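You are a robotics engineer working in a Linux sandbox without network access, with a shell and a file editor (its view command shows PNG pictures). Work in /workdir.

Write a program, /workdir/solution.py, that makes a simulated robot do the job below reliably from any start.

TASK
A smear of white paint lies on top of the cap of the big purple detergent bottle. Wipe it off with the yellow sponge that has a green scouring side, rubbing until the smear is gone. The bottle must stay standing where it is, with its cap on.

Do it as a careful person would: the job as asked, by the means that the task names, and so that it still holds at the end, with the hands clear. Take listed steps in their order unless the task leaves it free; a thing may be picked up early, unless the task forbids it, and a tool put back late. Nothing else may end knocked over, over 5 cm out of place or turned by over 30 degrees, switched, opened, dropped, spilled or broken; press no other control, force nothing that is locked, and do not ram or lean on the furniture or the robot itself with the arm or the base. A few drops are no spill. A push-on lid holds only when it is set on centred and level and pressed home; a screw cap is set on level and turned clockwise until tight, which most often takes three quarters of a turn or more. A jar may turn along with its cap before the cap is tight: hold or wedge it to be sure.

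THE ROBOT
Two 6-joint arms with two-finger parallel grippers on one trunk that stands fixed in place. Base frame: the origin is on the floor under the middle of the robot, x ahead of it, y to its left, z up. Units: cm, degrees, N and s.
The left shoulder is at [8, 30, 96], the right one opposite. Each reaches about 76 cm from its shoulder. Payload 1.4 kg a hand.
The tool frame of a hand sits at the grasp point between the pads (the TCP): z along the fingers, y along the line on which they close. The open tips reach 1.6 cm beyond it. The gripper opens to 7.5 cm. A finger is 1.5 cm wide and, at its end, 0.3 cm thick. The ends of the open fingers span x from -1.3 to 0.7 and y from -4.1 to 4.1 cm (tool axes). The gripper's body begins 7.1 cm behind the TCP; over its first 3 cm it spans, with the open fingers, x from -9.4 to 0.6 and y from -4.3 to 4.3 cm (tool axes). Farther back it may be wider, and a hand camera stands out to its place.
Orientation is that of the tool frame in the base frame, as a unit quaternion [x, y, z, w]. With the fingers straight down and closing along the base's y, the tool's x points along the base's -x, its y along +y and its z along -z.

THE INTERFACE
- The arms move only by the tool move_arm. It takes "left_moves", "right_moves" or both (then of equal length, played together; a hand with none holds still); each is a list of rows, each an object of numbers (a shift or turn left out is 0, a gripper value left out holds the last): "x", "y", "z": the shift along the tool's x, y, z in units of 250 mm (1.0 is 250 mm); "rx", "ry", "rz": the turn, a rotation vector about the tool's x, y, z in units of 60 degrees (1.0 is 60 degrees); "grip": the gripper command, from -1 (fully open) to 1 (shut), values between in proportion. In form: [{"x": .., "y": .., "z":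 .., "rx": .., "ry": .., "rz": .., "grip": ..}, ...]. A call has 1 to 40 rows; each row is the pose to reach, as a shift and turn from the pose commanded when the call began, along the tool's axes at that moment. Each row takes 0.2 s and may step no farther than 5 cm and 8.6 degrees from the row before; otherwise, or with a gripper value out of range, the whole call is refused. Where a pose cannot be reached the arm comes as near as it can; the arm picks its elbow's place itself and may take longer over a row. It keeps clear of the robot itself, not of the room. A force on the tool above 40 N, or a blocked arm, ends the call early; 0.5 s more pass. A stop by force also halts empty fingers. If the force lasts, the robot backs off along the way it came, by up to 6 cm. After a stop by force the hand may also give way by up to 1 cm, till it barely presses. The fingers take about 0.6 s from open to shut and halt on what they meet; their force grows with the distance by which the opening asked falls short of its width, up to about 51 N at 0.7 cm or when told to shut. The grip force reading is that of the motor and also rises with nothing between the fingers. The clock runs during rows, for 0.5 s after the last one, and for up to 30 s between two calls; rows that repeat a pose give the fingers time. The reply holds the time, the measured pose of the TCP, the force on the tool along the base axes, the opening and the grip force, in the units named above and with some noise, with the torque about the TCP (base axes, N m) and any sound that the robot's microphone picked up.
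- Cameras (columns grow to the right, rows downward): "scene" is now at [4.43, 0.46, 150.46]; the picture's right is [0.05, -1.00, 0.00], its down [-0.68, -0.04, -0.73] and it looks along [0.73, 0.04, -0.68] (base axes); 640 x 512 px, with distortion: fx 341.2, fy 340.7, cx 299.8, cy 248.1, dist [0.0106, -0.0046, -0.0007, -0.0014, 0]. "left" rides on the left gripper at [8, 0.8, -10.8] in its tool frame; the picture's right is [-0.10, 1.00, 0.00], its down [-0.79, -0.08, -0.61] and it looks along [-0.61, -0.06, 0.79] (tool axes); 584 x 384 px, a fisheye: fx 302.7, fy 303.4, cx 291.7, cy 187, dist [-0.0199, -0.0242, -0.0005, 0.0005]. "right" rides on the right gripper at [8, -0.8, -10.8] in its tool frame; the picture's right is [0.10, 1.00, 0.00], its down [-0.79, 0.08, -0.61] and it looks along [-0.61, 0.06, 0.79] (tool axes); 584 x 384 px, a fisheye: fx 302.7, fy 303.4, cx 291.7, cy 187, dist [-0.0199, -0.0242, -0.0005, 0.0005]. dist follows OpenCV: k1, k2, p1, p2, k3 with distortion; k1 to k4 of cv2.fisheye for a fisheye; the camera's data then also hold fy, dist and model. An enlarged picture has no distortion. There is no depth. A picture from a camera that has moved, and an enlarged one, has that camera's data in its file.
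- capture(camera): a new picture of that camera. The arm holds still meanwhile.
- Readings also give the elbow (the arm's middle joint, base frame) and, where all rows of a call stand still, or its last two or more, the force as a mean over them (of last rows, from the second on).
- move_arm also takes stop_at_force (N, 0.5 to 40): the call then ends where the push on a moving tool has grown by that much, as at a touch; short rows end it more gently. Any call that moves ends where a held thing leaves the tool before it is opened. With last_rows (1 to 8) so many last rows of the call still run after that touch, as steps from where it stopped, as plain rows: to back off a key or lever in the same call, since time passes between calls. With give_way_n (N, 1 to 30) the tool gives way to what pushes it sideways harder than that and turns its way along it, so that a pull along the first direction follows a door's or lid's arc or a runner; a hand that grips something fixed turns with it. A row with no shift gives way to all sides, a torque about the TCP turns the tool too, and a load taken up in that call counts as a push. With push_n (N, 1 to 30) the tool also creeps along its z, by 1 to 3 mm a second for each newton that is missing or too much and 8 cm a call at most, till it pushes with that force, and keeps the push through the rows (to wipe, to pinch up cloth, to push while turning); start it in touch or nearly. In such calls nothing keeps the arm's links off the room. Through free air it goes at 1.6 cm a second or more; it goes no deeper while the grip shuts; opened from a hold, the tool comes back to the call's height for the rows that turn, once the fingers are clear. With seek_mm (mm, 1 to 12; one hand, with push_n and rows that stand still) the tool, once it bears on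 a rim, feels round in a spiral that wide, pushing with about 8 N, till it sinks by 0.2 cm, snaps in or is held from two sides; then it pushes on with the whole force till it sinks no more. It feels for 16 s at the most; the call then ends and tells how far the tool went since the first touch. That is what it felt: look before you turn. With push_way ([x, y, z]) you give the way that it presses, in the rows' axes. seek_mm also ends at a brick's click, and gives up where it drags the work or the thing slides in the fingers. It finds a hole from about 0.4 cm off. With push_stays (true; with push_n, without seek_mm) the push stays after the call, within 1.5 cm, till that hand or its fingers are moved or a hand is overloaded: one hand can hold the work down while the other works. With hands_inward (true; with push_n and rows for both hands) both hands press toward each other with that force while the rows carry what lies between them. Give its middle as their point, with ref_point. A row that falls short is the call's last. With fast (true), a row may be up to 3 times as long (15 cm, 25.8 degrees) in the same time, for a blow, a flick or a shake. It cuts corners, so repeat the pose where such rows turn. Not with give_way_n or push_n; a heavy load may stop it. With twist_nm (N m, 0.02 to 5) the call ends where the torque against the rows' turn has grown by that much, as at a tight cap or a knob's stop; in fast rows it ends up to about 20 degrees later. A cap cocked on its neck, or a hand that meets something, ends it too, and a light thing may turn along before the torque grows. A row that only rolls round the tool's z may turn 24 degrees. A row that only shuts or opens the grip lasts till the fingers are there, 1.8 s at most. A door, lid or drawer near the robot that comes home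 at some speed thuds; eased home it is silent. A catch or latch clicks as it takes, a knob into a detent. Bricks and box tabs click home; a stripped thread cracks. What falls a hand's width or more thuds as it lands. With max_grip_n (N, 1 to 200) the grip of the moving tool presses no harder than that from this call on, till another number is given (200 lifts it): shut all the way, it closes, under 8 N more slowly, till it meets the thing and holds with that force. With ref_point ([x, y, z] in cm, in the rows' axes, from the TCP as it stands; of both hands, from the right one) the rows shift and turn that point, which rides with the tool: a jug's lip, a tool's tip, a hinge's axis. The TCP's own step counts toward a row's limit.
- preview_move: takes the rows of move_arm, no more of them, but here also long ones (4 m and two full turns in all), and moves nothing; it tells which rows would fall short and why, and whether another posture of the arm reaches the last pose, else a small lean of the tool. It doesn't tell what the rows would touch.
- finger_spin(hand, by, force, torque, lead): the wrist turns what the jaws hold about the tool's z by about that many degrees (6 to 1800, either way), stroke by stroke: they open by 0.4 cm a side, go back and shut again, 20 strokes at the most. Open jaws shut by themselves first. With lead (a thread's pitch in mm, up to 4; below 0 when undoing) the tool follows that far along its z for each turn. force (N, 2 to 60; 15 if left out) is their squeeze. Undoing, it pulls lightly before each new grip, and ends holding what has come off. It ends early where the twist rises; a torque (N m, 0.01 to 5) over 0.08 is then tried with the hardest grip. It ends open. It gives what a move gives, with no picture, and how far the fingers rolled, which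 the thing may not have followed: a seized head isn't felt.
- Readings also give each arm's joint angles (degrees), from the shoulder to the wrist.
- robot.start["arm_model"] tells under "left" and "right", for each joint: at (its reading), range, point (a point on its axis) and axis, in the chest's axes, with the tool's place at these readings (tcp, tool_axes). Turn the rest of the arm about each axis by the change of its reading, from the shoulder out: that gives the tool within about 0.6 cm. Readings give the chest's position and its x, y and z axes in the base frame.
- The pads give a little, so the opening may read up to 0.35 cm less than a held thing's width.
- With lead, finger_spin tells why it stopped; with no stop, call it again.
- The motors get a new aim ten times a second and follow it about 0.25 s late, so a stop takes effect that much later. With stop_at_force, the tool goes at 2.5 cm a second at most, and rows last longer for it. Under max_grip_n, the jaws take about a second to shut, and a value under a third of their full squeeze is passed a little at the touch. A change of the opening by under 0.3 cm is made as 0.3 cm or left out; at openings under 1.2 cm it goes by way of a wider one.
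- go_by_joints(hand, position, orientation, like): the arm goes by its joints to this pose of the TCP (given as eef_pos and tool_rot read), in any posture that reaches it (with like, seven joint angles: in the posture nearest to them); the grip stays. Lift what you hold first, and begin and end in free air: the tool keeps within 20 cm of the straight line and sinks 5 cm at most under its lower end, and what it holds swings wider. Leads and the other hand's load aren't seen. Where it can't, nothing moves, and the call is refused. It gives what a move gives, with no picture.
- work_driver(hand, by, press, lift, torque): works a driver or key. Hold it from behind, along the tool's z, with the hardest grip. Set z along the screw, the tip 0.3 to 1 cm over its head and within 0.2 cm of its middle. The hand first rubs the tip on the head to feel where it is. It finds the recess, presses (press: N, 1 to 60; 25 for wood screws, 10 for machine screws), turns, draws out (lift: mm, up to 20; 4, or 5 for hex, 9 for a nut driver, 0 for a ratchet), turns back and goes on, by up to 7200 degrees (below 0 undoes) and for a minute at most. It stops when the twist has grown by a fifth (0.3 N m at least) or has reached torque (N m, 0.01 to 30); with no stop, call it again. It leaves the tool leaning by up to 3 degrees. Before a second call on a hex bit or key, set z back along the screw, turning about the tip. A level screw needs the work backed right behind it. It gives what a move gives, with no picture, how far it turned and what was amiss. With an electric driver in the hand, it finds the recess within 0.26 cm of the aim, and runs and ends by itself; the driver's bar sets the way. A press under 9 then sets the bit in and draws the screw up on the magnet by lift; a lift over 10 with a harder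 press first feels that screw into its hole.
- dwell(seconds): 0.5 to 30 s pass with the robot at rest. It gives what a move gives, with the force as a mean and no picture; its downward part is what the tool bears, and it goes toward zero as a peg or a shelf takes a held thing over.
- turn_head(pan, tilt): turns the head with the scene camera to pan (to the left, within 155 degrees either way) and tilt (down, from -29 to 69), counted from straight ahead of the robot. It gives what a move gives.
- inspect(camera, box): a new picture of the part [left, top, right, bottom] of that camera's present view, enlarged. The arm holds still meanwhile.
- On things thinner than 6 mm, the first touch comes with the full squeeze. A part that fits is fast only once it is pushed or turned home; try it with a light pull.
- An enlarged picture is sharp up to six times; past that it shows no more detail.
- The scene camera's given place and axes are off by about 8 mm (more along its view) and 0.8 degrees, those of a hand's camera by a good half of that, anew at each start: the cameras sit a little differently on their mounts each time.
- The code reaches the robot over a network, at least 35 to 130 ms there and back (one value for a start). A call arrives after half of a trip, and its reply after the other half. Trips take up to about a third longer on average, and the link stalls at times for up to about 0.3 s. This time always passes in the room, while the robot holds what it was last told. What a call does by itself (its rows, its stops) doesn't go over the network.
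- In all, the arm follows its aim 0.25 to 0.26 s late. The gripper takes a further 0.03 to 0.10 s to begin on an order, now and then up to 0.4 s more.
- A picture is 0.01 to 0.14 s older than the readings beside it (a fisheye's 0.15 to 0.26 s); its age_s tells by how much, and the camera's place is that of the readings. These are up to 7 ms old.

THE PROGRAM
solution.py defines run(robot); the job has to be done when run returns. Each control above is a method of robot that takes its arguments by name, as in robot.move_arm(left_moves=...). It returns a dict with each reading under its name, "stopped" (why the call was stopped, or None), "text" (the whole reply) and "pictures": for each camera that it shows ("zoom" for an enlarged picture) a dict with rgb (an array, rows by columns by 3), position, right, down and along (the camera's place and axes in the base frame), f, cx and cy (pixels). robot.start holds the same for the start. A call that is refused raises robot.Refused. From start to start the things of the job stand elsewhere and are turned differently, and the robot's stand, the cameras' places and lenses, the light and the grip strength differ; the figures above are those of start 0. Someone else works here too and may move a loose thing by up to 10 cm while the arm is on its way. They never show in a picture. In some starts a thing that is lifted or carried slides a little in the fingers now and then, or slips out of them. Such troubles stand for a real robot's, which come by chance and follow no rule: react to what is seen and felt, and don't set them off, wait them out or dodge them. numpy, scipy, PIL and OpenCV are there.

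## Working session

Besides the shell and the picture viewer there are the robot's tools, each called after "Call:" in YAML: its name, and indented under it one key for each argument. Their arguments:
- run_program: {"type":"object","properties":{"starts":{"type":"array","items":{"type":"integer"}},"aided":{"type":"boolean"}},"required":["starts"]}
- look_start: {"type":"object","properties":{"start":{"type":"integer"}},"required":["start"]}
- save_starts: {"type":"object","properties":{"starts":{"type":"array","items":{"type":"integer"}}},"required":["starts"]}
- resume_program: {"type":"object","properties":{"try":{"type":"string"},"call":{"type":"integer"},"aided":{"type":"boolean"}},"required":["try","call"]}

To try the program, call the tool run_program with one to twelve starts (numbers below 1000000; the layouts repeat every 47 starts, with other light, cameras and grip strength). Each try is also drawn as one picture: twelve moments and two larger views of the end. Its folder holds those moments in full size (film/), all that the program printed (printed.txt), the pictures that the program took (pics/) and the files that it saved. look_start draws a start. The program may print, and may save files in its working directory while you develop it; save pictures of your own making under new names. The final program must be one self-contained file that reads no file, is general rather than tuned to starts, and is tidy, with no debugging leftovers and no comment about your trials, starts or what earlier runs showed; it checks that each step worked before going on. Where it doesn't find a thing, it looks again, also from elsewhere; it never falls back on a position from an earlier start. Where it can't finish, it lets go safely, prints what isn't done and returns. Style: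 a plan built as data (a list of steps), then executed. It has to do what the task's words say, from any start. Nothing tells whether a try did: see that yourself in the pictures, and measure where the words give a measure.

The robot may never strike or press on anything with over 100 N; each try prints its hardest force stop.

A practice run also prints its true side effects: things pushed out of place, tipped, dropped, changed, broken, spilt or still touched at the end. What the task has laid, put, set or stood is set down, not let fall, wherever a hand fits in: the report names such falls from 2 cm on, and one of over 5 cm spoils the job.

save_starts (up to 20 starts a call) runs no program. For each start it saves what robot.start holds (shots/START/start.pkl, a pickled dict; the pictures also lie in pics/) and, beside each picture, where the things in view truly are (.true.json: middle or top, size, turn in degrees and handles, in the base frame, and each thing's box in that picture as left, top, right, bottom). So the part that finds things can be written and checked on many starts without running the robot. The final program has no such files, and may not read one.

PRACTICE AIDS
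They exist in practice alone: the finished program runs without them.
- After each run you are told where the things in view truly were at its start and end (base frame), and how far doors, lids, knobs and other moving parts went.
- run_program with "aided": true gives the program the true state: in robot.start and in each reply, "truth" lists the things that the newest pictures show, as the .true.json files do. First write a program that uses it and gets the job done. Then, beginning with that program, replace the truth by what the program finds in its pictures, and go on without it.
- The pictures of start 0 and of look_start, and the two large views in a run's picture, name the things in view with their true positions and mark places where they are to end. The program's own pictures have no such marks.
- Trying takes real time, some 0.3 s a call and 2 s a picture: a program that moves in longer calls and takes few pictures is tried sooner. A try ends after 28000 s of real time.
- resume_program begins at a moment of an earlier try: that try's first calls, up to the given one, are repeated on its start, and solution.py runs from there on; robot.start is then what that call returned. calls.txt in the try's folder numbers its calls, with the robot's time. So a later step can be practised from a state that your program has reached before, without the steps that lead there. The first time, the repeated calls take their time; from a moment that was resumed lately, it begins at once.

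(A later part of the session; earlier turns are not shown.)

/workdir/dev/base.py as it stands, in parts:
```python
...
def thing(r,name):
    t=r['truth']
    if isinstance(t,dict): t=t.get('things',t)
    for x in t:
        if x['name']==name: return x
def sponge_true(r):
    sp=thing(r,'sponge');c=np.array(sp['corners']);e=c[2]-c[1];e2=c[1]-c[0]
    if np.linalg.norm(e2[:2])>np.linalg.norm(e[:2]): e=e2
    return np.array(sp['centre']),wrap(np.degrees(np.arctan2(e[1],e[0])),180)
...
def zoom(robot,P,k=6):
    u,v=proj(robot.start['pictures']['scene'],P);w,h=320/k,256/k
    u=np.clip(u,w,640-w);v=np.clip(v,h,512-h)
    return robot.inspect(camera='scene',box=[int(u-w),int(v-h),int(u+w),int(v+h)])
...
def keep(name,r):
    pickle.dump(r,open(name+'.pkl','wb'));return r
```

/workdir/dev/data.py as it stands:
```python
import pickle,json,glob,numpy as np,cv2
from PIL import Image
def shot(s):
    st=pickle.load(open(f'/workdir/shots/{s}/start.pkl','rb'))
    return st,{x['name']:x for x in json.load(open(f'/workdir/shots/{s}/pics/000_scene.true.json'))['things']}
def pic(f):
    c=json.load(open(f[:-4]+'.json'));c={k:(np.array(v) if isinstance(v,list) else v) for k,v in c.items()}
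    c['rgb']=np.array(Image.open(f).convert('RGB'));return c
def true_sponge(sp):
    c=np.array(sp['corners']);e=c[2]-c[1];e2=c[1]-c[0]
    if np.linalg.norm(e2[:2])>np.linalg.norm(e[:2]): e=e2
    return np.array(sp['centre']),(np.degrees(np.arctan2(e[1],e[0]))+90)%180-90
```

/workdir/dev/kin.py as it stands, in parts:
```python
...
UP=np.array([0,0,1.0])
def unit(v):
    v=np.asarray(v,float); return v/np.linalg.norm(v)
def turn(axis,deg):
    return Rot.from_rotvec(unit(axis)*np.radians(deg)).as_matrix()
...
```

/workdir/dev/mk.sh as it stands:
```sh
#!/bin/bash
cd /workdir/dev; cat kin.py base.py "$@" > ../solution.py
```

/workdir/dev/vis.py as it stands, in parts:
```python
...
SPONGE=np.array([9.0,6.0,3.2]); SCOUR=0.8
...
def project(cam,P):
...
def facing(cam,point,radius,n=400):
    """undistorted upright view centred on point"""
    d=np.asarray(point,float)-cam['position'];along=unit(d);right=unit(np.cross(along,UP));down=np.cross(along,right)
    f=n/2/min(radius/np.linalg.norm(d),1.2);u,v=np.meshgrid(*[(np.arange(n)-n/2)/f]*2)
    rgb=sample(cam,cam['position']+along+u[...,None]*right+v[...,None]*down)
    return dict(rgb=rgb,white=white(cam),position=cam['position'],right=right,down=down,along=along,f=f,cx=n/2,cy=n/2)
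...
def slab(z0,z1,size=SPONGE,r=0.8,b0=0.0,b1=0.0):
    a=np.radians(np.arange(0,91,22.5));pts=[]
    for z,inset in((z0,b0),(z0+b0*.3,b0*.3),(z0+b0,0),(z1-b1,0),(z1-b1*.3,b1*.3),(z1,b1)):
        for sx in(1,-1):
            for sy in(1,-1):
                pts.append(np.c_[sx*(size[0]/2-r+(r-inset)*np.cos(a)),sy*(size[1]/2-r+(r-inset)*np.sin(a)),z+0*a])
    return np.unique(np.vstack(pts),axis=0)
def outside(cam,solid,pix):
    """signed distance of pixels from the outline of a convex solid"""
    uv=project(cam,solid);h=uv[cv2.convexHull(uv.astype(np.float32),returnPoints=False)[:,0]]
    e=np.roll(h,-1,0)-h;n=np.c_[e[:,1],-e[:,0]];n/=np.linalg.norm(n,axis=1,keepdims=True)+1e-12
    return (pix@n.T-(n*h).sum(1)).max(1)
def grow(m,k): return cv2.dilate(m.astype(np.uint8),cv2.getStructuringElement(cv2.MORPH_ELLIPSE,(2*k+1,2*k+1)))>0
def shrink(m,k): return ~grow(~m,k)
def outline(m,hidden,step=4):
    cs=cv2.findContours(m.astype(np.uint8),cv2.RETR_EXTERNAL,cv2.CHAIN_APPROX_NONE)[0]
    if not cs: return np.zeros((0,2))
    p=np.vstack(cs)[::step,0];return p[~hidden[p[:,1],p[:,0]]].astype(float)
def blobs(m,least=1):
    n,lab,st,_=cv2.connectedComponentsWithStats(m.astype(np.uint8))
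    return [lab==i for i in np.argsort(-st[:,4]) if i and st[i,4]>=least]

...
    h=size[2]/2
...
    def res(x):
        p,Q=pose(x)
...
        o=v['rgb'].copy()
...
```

View /workdir/dev/m.jpg

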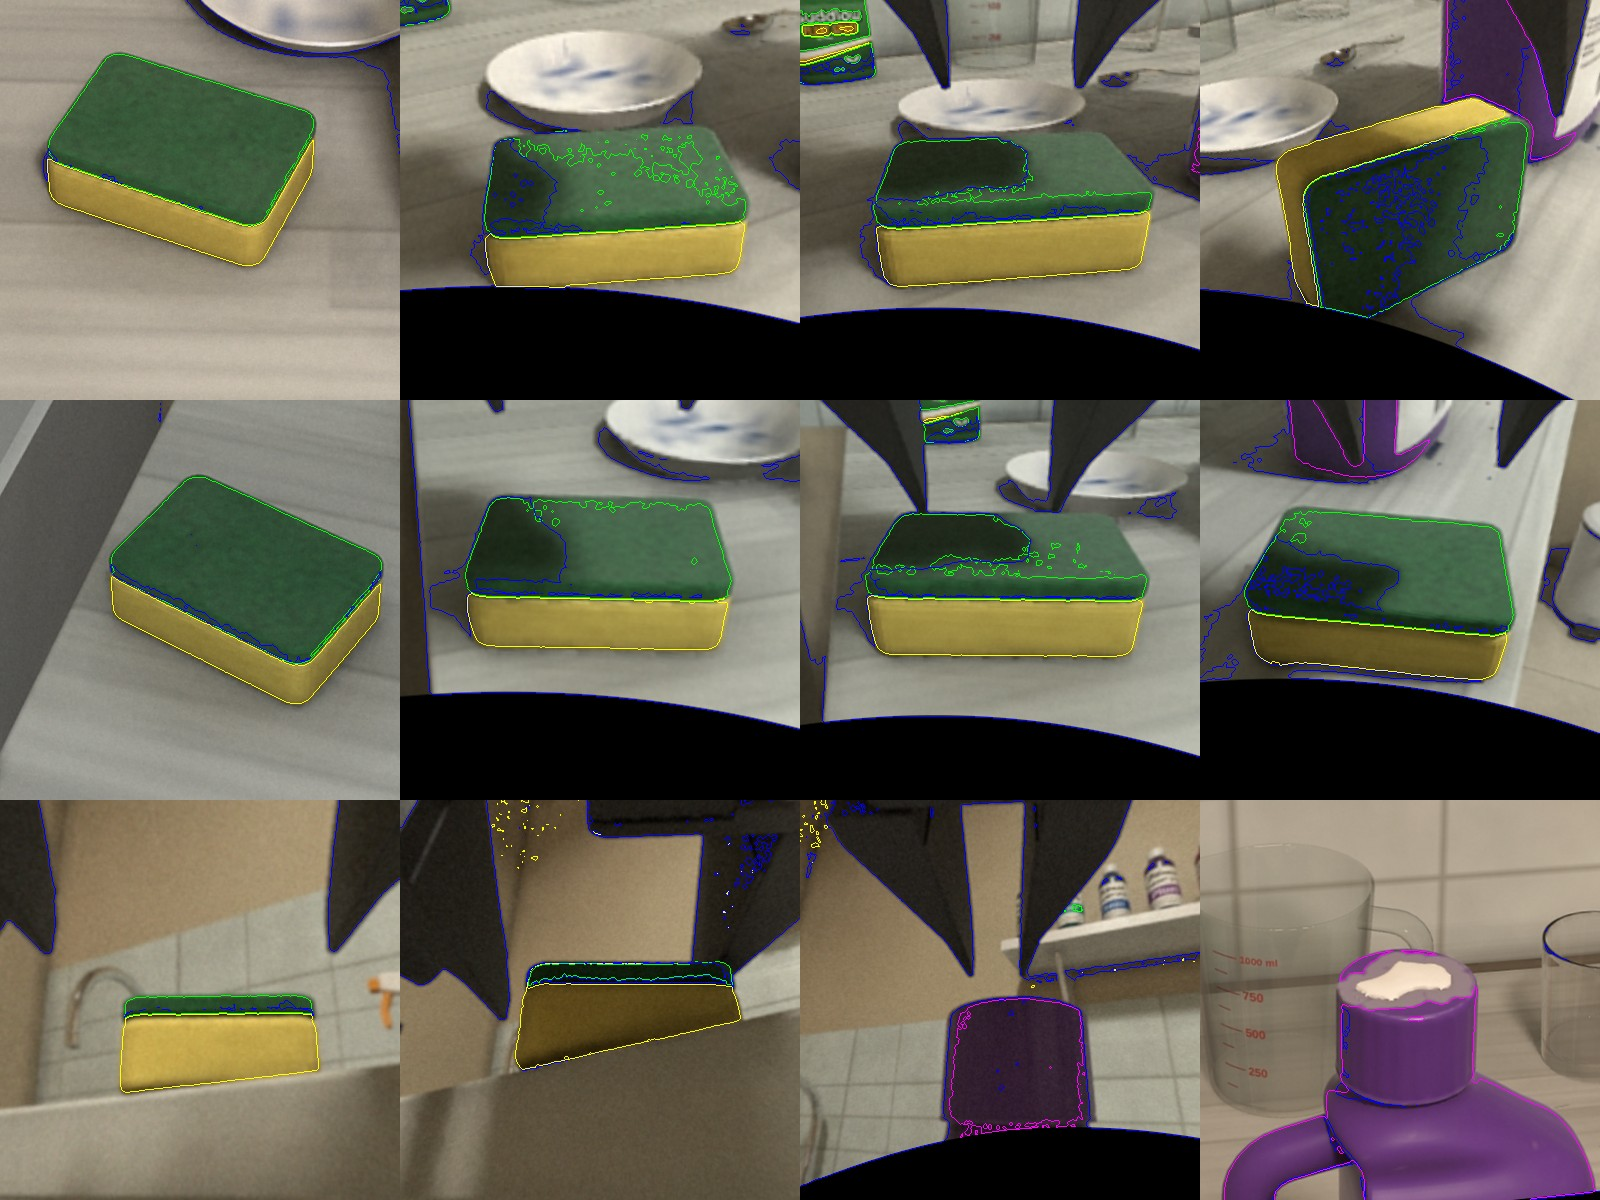

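```bash
cd /workdir/dev; python3 - <<'E'
s=open('vis.py').read()
a=s.index('def colours');b=s.index('def slab')
s=s[:a]+'''def white(cam):
    if 'white' not in cam:
        p=cam['rgb'][::4,::4].reshape(-1,3).astype(float);top=p.max(1)
        p=p[(top>70)&(top<245)&(p.min(1)>0.72*top)]
        w=np.median(p/p.mean(1,keepdims=True),axis=0) if len(p)>200 else np.ones(3)
        cam['white']=w
    return cam['white']
def colours(cam,blur=1.2):
    r,g,b=cv2.split(cv2.GaussianBlur((cam['rgb']/white(cam)).astype(np.float32),(0,0),blur))
    def more(a,c): return (a-c)/(a+c+10)
    return dict(green=(more(g,r)>0.05)&(more(g,b)>0.035),
                yellow=(more(g,b)>0.2)&(more(r,g)<0.36*more(g,b))&(more(g,r)<=0.05),
                purple=(more(b,g)>0.06)&(more(r,g)>0.02))
'''+s[b:]
s=s.replace("return dict(rgb=rgb,","return dict(rgb=rgb,white=white(cam),")
s+='''
def fit_sponge(cam,centre,R,spread=(3,3,2),tilt=4.0,size=SPONGE,scour=SCOUR,r=0.8,b=(0.2,0.25),dbg=None):
    v=facing(cam,centre,8.5);c=colours(v)
    void=grow(v['rgb'].max(2)==0,4)
    both=c['green']|c['yellow'];both=shrink(grow(both,2),2)
    pr=project(v,centre).astype(int);near=np.zeros_like(both);cv2.circle(near.view(np.uint8),tuple(map(int,pr)),90,1,-1)
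    m=max(blobs(both,200),key=lambda m:(m&near).sum())
    h=size[2]/2
    whole=slab(-h,h,size,r,*b);top=slab(h-scour,h,size,r,0,b[1])
    rim=outline(m,void);seam=outline(c['green']&m,void|~grow(c['yellow']&m,3)|~shrink(m,4))
    def pose(x): return centre+x[:3],Rot.from_rotvec(np.radians(x[3:])).as_matrix()@R
    def res(x):
        p,Q=pose(x)
        return np.r_[outside(v,whole@Q.T+p,rim),outside(v,top@Q.T+p,seam),x[:3]/spread,x[3:5]/tilt]
    x=np.zeros(6)
    for loss,k in(('soft_l1',4),('cauchy',1.5)):
        x=least_squares(res,x,loss=loss,f_scale=k,x_scale=[1,1,1,10,10,10],max_nfev=30).x
    p,Q=pose(x);e=res(x)
    if dbg is not None:
        o=v['rgb'].copy()
        for S in(whole,top): cv2.polylines(o,[(cv2.convexHull(project(v,S@Q.T+p).astype('f4'))*16).astype(int)],True,(255,0,0),1,cv2.LINE_AA,4)
        for q in np.vstack([rim,seam]).astype(int): cv2.circle(o,tuple(map(int,q)),1,(0,255,255),-1)
        dbg.append(o)
    return p,Q,e
'''
open('vis.py','w').write(s)
E
cat > t1.py <<'E'
exec(open('kin.py').read()+open('vis.py').read())
from data import *
import time
np.set_printoptions(precision=2,suppress=True)
tiles=[];D=[]
for s in(15,2):
    for n in('z_sponge','l0','l1','l7'):
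        r=pickle.load(open(f'../runs/008_start{s}/{n}.pkl','rb'));cam=list(r['pictures'].values())[0]
        if (s,n)!=(15,'l7'):D.append((f'{s}{n}',cam,*true_sponge([x for x in r['truth'] if x['name']=='sponge'][0])))
D.append(('27r',pic(f'../runs/007_start27/pics/009_right.png'),np.array([51.4,11.4,91.6]),31))
for n,cam,C,a in D:
    t=time.time();p,Q,e=fit_sponge(cam,C,turn(UP,a),dbg=tiles)
    print(n,p-C,np.degrees(Rot.from_matrix(Q@turn(UP,-a)).as_rotvec()),'med %.2f'%np.median(abs(e)),len(e),'%.2fs'%(time.time()-t))
Image.fromarray(np.vstack([np.hstack(tiles[i:i+4]) for i in range(0,8,4)])).save('m.jpg',quality=90)
def cost(x):
    return np.concatenate([[np.mean(np.minimum(abs(fit_sponge(cam,C,turn(UP,a),size=np.array([9,x[0],x[1]]),scour=x[2],r=x[3],b=(x[4],x[5]))[2]),2))] for n,cam,C,a in D[:7]]).mean()
x=np.array([6,3.2,.8,.8,.2,.25]);best=cost(x)
for st in(.1,.1,.05):
    for i in range(6):
        for d in(st,-st):
            y=x.copy();y[i]+=d;c=cost(y)
            if c<best:x,best=y,c;break
    print(x,best)
E
python3 t1.py
```

```text
15z_sponge [-0.53  0.72  3.03] [ 0.16 -0.26  0.59] med 0.34 239 0.17s
15l0 [-0.74 -0.09  0.43] [-1.04  1.1  -0.27] med 0.40 217 0.15s
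15l1 [-0.53 -0.08  0.28] [-1.09  1.95 -0.99] med 0.70 237 0.12s
2z_sponge [-1.63 -2.32  3.09] [-0.93 -0.89 -0.91] med 0.31 226 0.13s
2l0 [-0.02  0.03  1.54] [-0.46 -2.73  0.39] med 0.54 237 0.12s
2l1 [-0.16 -0.16  1.08] [-0.69 -2.48  0.01] med 0.77 239 0.14s
2l7 [0.58 0.17 0.65] [ 1.36 -3.09  0.81] med 0.37 237 0.12s
27r [ 0.94  0.24 -1.16] [  7.16 -13.2    3.7 ] med 3.72 175 0.22s
[6.   3.1  0.8  0.7  0.1  0.25] 0.5038475487517166
[6.1  3.1  0.8  0.7  0.2  0.25] 0.49481068793239497
[6.15 3.1  0.8  0.7  0.15 0.25] 0.4854807158661972
```

View /workdir/dev/m.jpg

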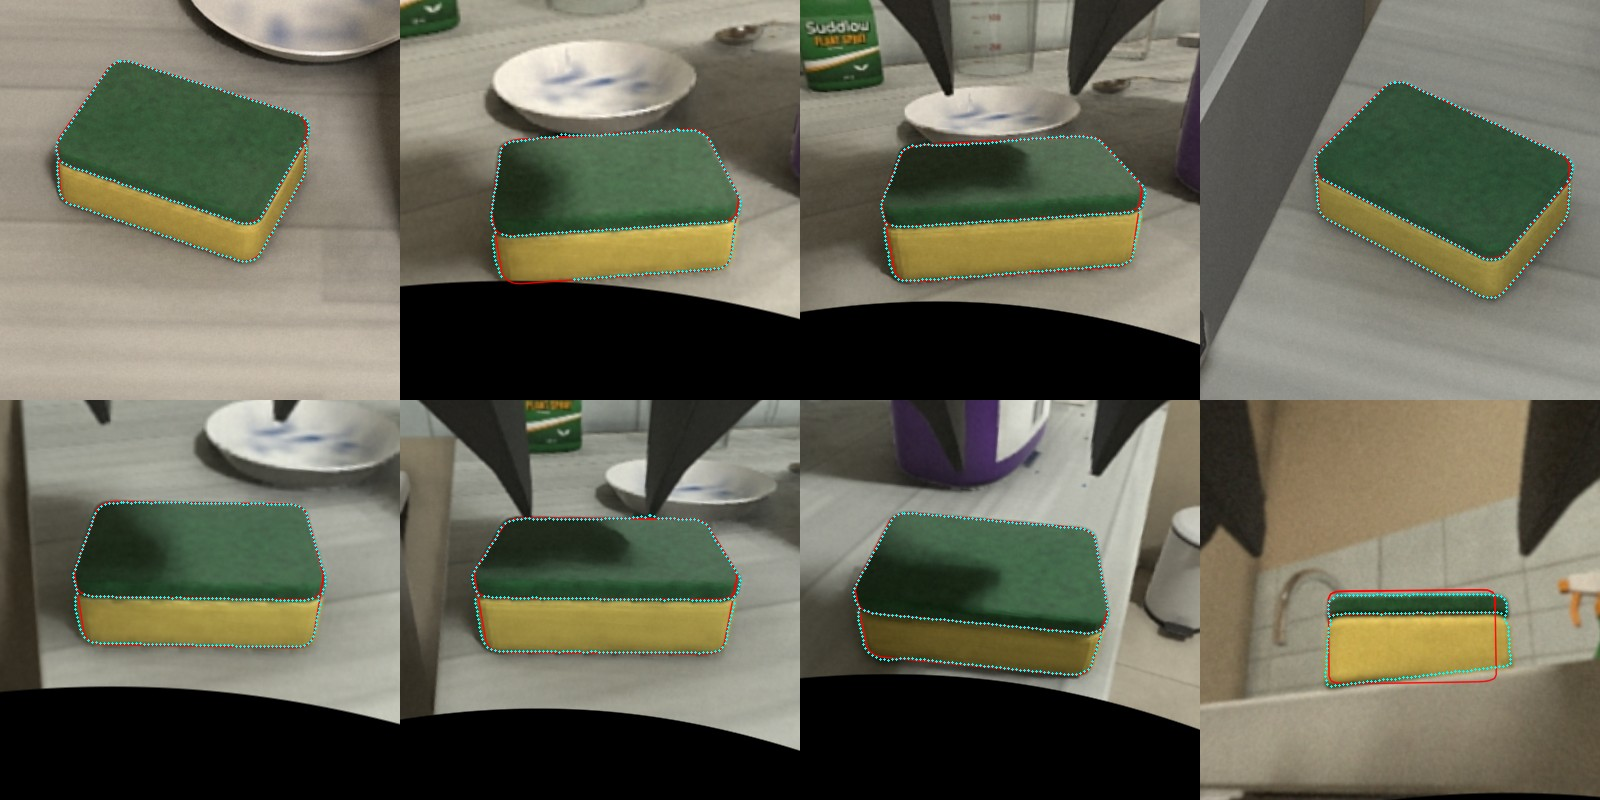

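```bash
cd /workdir/dev; cat > t2.py <<'E'
exec(open('kin.py').read()+open('vis.py').read())
from data import *
rows=[]
for side in('left','right'):
  t=[]
  for s in range(8):
    st,_=shot(s);cam=st['pictures'][side];p=np.array(st[side+'_eef_pos']);R=Rot.from_quat(st[side+'_tool_rot']).as_matrix()
    o=cv2.resize(cam['rgb'][110:270,170:420],None,fx=1.9,fy=1.9,interpolation=cv2.INTER_CUBIC)
    for y in(-3.75,3.75):
        for x in(.7,0,-1.3):
            u=(project(cam,p+R@[x,y,1.6])-[170,110]+.5)*1.9-.5;cv2.circle(o,tuple(u.round().astype(int).tolist()),2,(255,0,0),-1)
    t.append(o)
  rows+= [np.hstack(t[:4]),np.hstack(t[4:])]
Image.fromarray(np.vstack(rows)).save('m.jpg',quality=90)
E
python3 t2.py
```

```text
(no output)
```

View /workdir/dev/m.jpg

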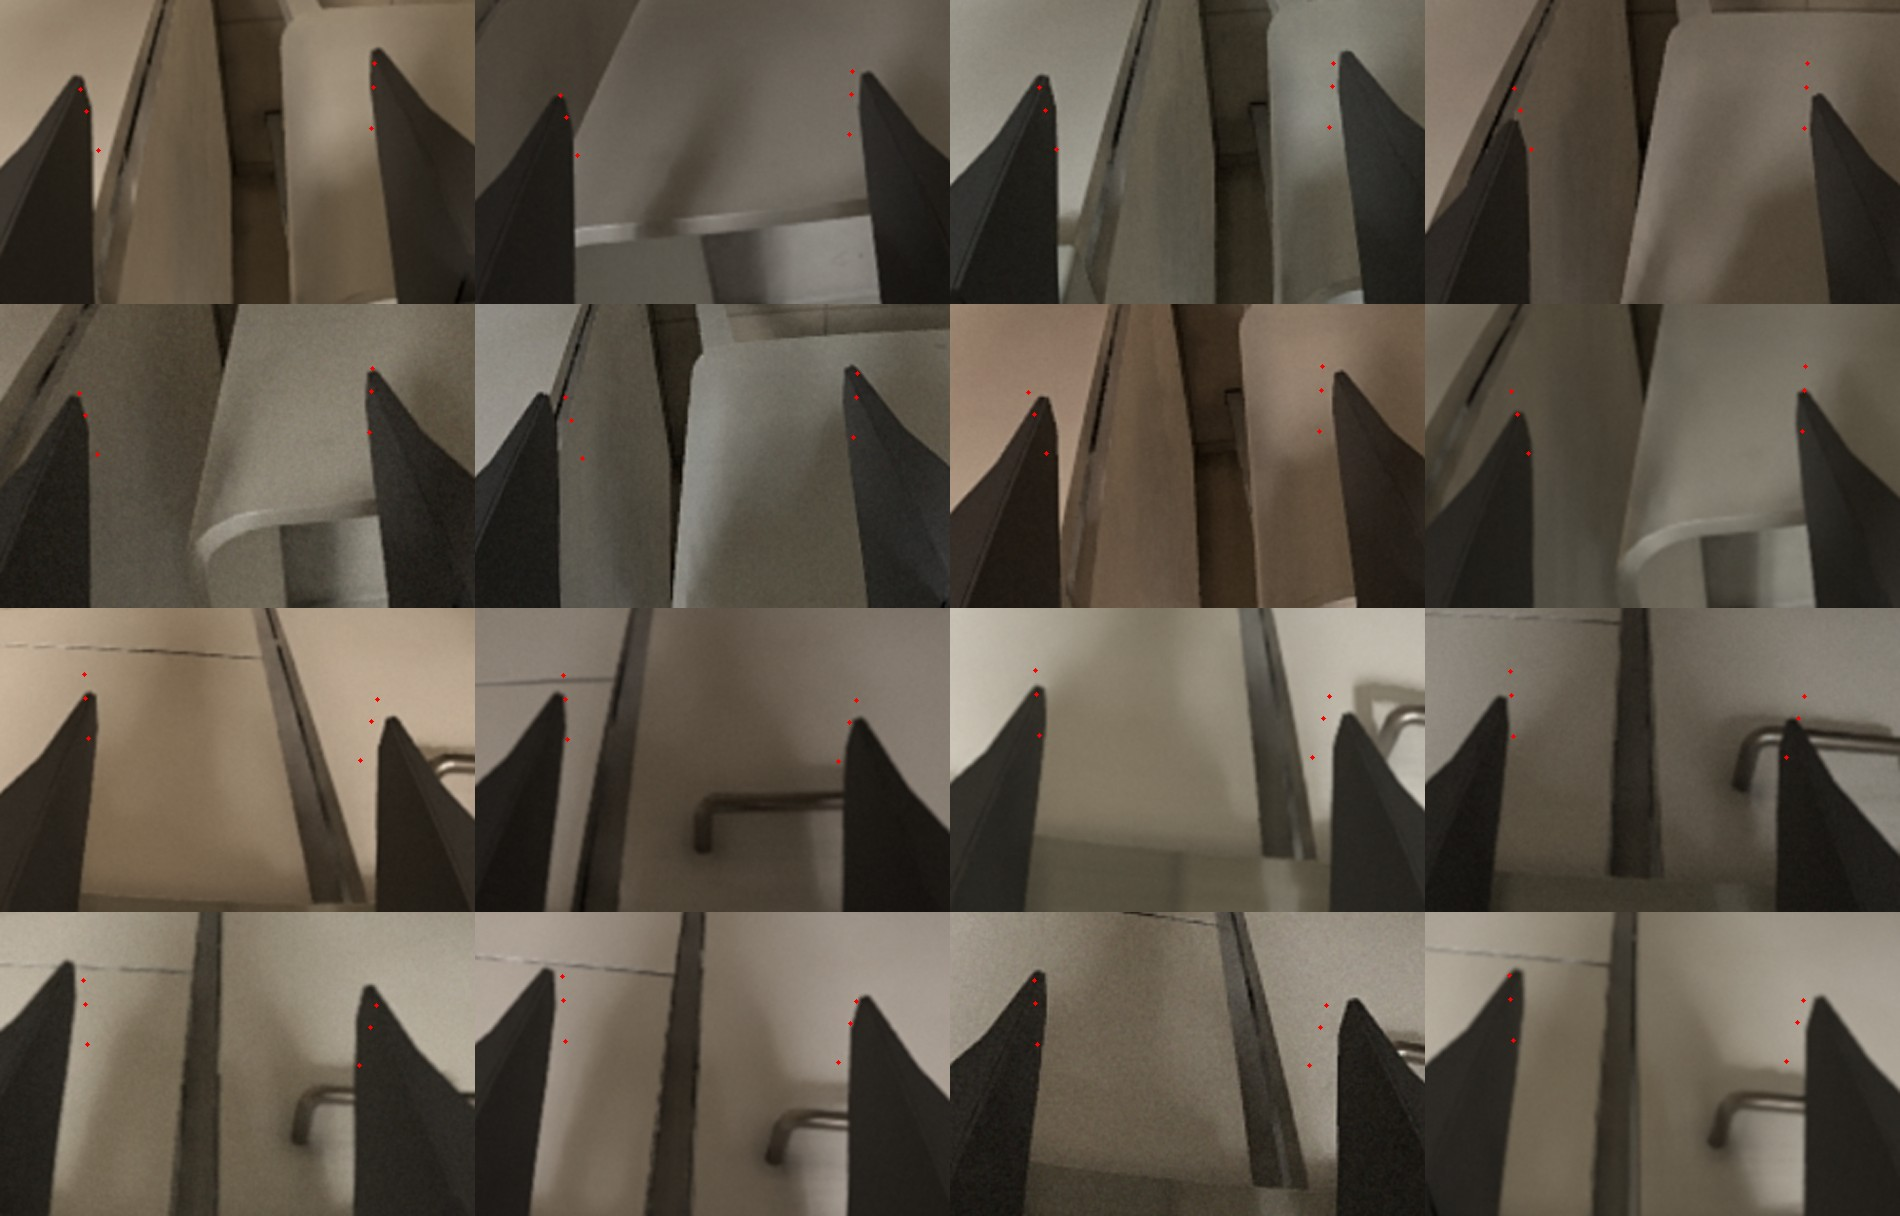

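```bash
cd /workdir/dev; cat >> vis.py <<'E'
FINGER=np.array([[0.6,5.1,-1.0],[0.6,4.05,1.6],[0.5,3.75,1.6],[-0.4,3.75,1.6],[-2.0,3.75,-0.5]])
def fit_mount(cam,p,R,finger=None,start=None,dbg=None):
    """tool-frame shift of the fingers as this camera sees them"""
    finger=FINGER if finger is None else finger
    grey=np.log(cv2.GaussianBlur(cam['rgb'].mean(2).astype(np.float32),(0,0),1.0)+10)
    pts,nrm=[],[]
    for s in(1,-1):
        F=p+(finger*[1,s,1])@R.T;uv=project(cam,F)
        for i,n in enumerate((10,3,3,10)):
            pts.append(F[i]+np.outer((np.arange(n)+.5)/n,F[i+1]-F[i]));e=unit(uv[i+1]-uv[i]);nrm+= [s*np.array([-e[1],e[0]])]*n
    pts,nrm=np.vstack(pts),np.array(nrm)
    def score(D,w):
        uv=project(cam,pts+(D@R.T)[:,None])
        def at(q):
            q=q.astype(np.float32);return cv2.remap(grey,q[...,0],q[...,1],cv2.INTER_LINEAR)
        return np.clip(at(uv+w*nrm)-at(uv-w*nrm),-0.2,0.5).mean(1)
    def grid(n,step): return np.stack(np.meshgrid(*[np.arange(-n,n+1)*step]*3),-1).reshape(-1,3)
    d=np.zeros(3) if start is None else start
    for n,step,w in((10,.15,3),(4,.06,1.5),(3,.02,1))[0 if start is None else 1:]:
        D=d+grid(n,step);sc=score(D,w);d=D[sc.argmax()]
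    if dbg is not None:
        o=cv2.resize(cam['rgb'][110:270,170:420],None,fx=1.9,fy=1.9,interpolation=cv2.INTER_CUBIC)
        for u in (project(cam,pts+R@d)-[170,110]+.5)*1.9-.5: cv2.circle(o,tuple(u.round().astype(int).tolist()),1,(255,0,0),-1)
        dbg.append(o)
    return d,sc.max()
E
cat > t3.py <<'E'
exec(open('kin.py').read()+open('vis.py').read())
from data import *
np.set_printoptions(precision=2,suppress=True)
D=[]
for s in range(60):
    st,_=shot(s)
    for side in('left','right'):D.append((st['pictures'][side],np.array(st[side+'_eef_pos']),Rot.from_quat(st[side+'_tool_rot']).as_matrix()))
F=FINGER.copy()
for it in range(3):
    r=[fit_mount(*x,F) for x in D];ds=np.array([x[0] for x in r]);sc=np.array([x[1] for x in r]);print('mean',ds.mean(0),'sd',ds.std(0),sc.mean(),sc.min())
    def cost(F): return np.mean([fit_mount(*x,F,d)[1] for x,d in list(zip(D,ds))[:16]])
    best=cost(F)
    for st in(.2,.1,.05):
      for i,j in((0,1),(1,1),(1,0),(2,0),(3,0),(3,2),(4,0)):
        for d in(st,-st):
            G=F.copy();G[i,j]+=d;c=cost(G)
            if c>best:F,best=G,c;break
    print(F.tolist(),best)
t=[];r=[fit_mount(*x,F,dbg=t) for x in D];ds=np.array([x[0] for x in r]);sc=np.array([x[1] for x in r]);print('mean',ds.mean(0),'sd',ds.std(0),abs(ds).max(0),sc.mean(),np.sort(sc)[:8])
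t=[t[i] for i in np.argsort(sc)[:8]]
Image.fromarray(np.vstack([np.hstack(t[:4]),np.hstack(t[4:])])).save('m.jpg',quality=90)
E
time python3 t3.py
```

```text
mean [-0.21 -0.03  0.01] sd [0.45 0.28 0.47] 0.30929425 0.23798473
[[0.6, 4.75, -1.0], [0.8500000000000001, 4.1000000000000005, 1.6], [0.85, 3.75, 1.6], [-0.15000000000000002, 3.75, 1.35], [-1.75, 3.75, -0.5]] 0.44822124
mean [-0.33 -0.04  0.1 ] sd [0.43 0.28 0.46] 0.43766555 0.30125123
[[0.6, 4.7, -1.0], [0.8500000000000001, 4.050000000000001, 1.6], [0.7999999999999999, 3.75, 1.6], [-0.2, 3.75, 1.5000000000000002], [-1.9000000000000001, 3.75, -0.5]] 0.45385355
mean [-0.26 -0.04  0.03] sd [0.43 0.28 0.47] 0.44330946 0.30788252
[[0.6, 4.7, -1.0], [0.8500000000000001, 3.9500000000000006, 1.6], [0.7, 3.75, 1.6], [-0.2, 3.75, 1.5500000000000003], [-1.9500000000000002, 3.75, -0.5]] 0.45579904
mean [-0.23 -0.03  0.03] sd [0.42 0.28 0.46] [1.2  0.67 1.38] 0.4446898 [0.31 0.33 0.36 0.36 0.36 0.37 0.37 0.37]
real	1m8.277s
user	1m41.996s
sys	0m10.059s
```

View /workdir/dev/m.jpg

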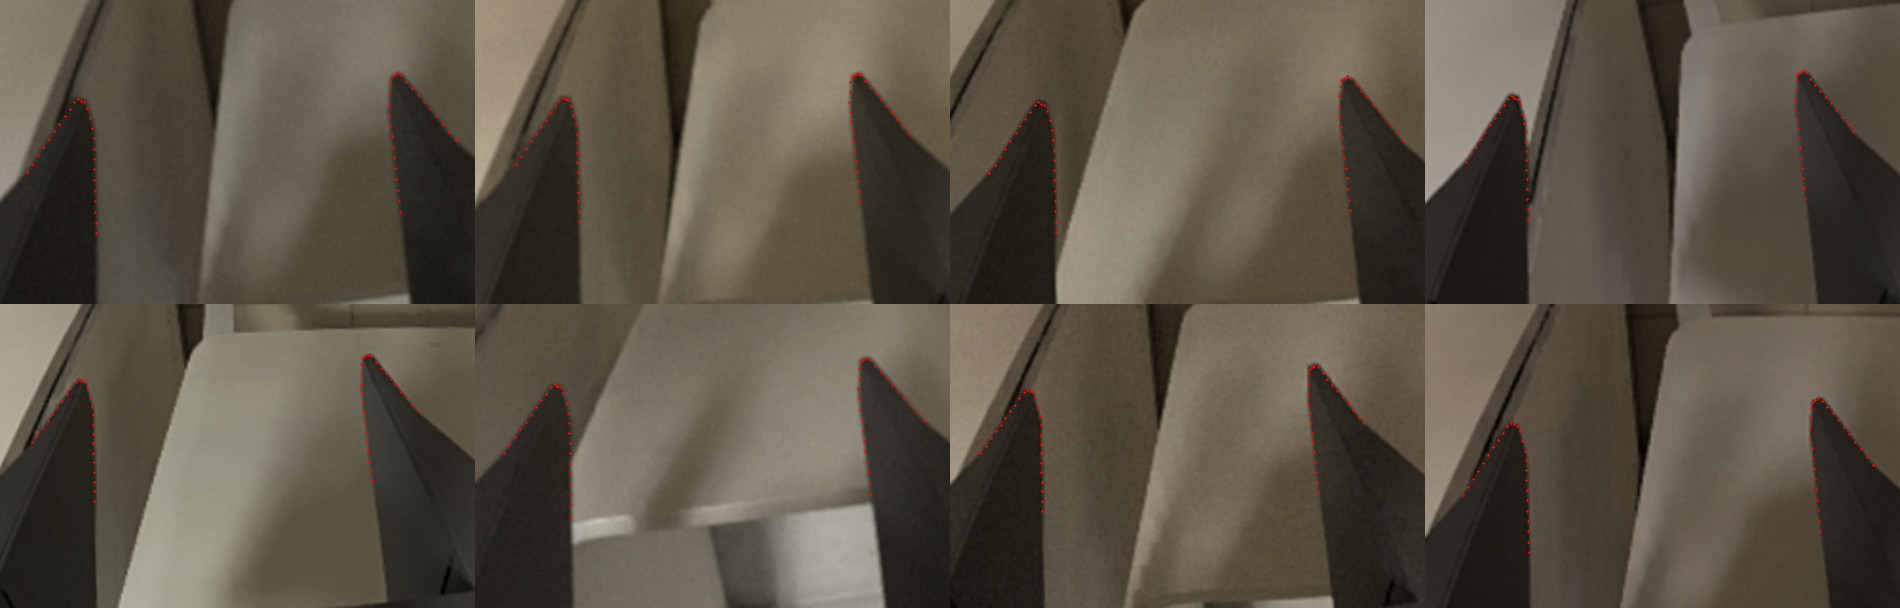

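```bash
cd /workdir; cat > dev/e5.py <<'E'
def run(robot):
    C,a=sponge_true(robot.start);B=np.array(thing(robot.start,'laundry detergent')['centre']);B[2]=118.6
    keep('z_sponge',zoom(robot,C));keep('z_cap',zoom(robot,B));keep('z_edge',zoom(robot,[B[0]-13,B[1]+10,90],4))
    keep('start',robot.start)
E
dev/mk.sh e5.py
```

```text
(no output)
```

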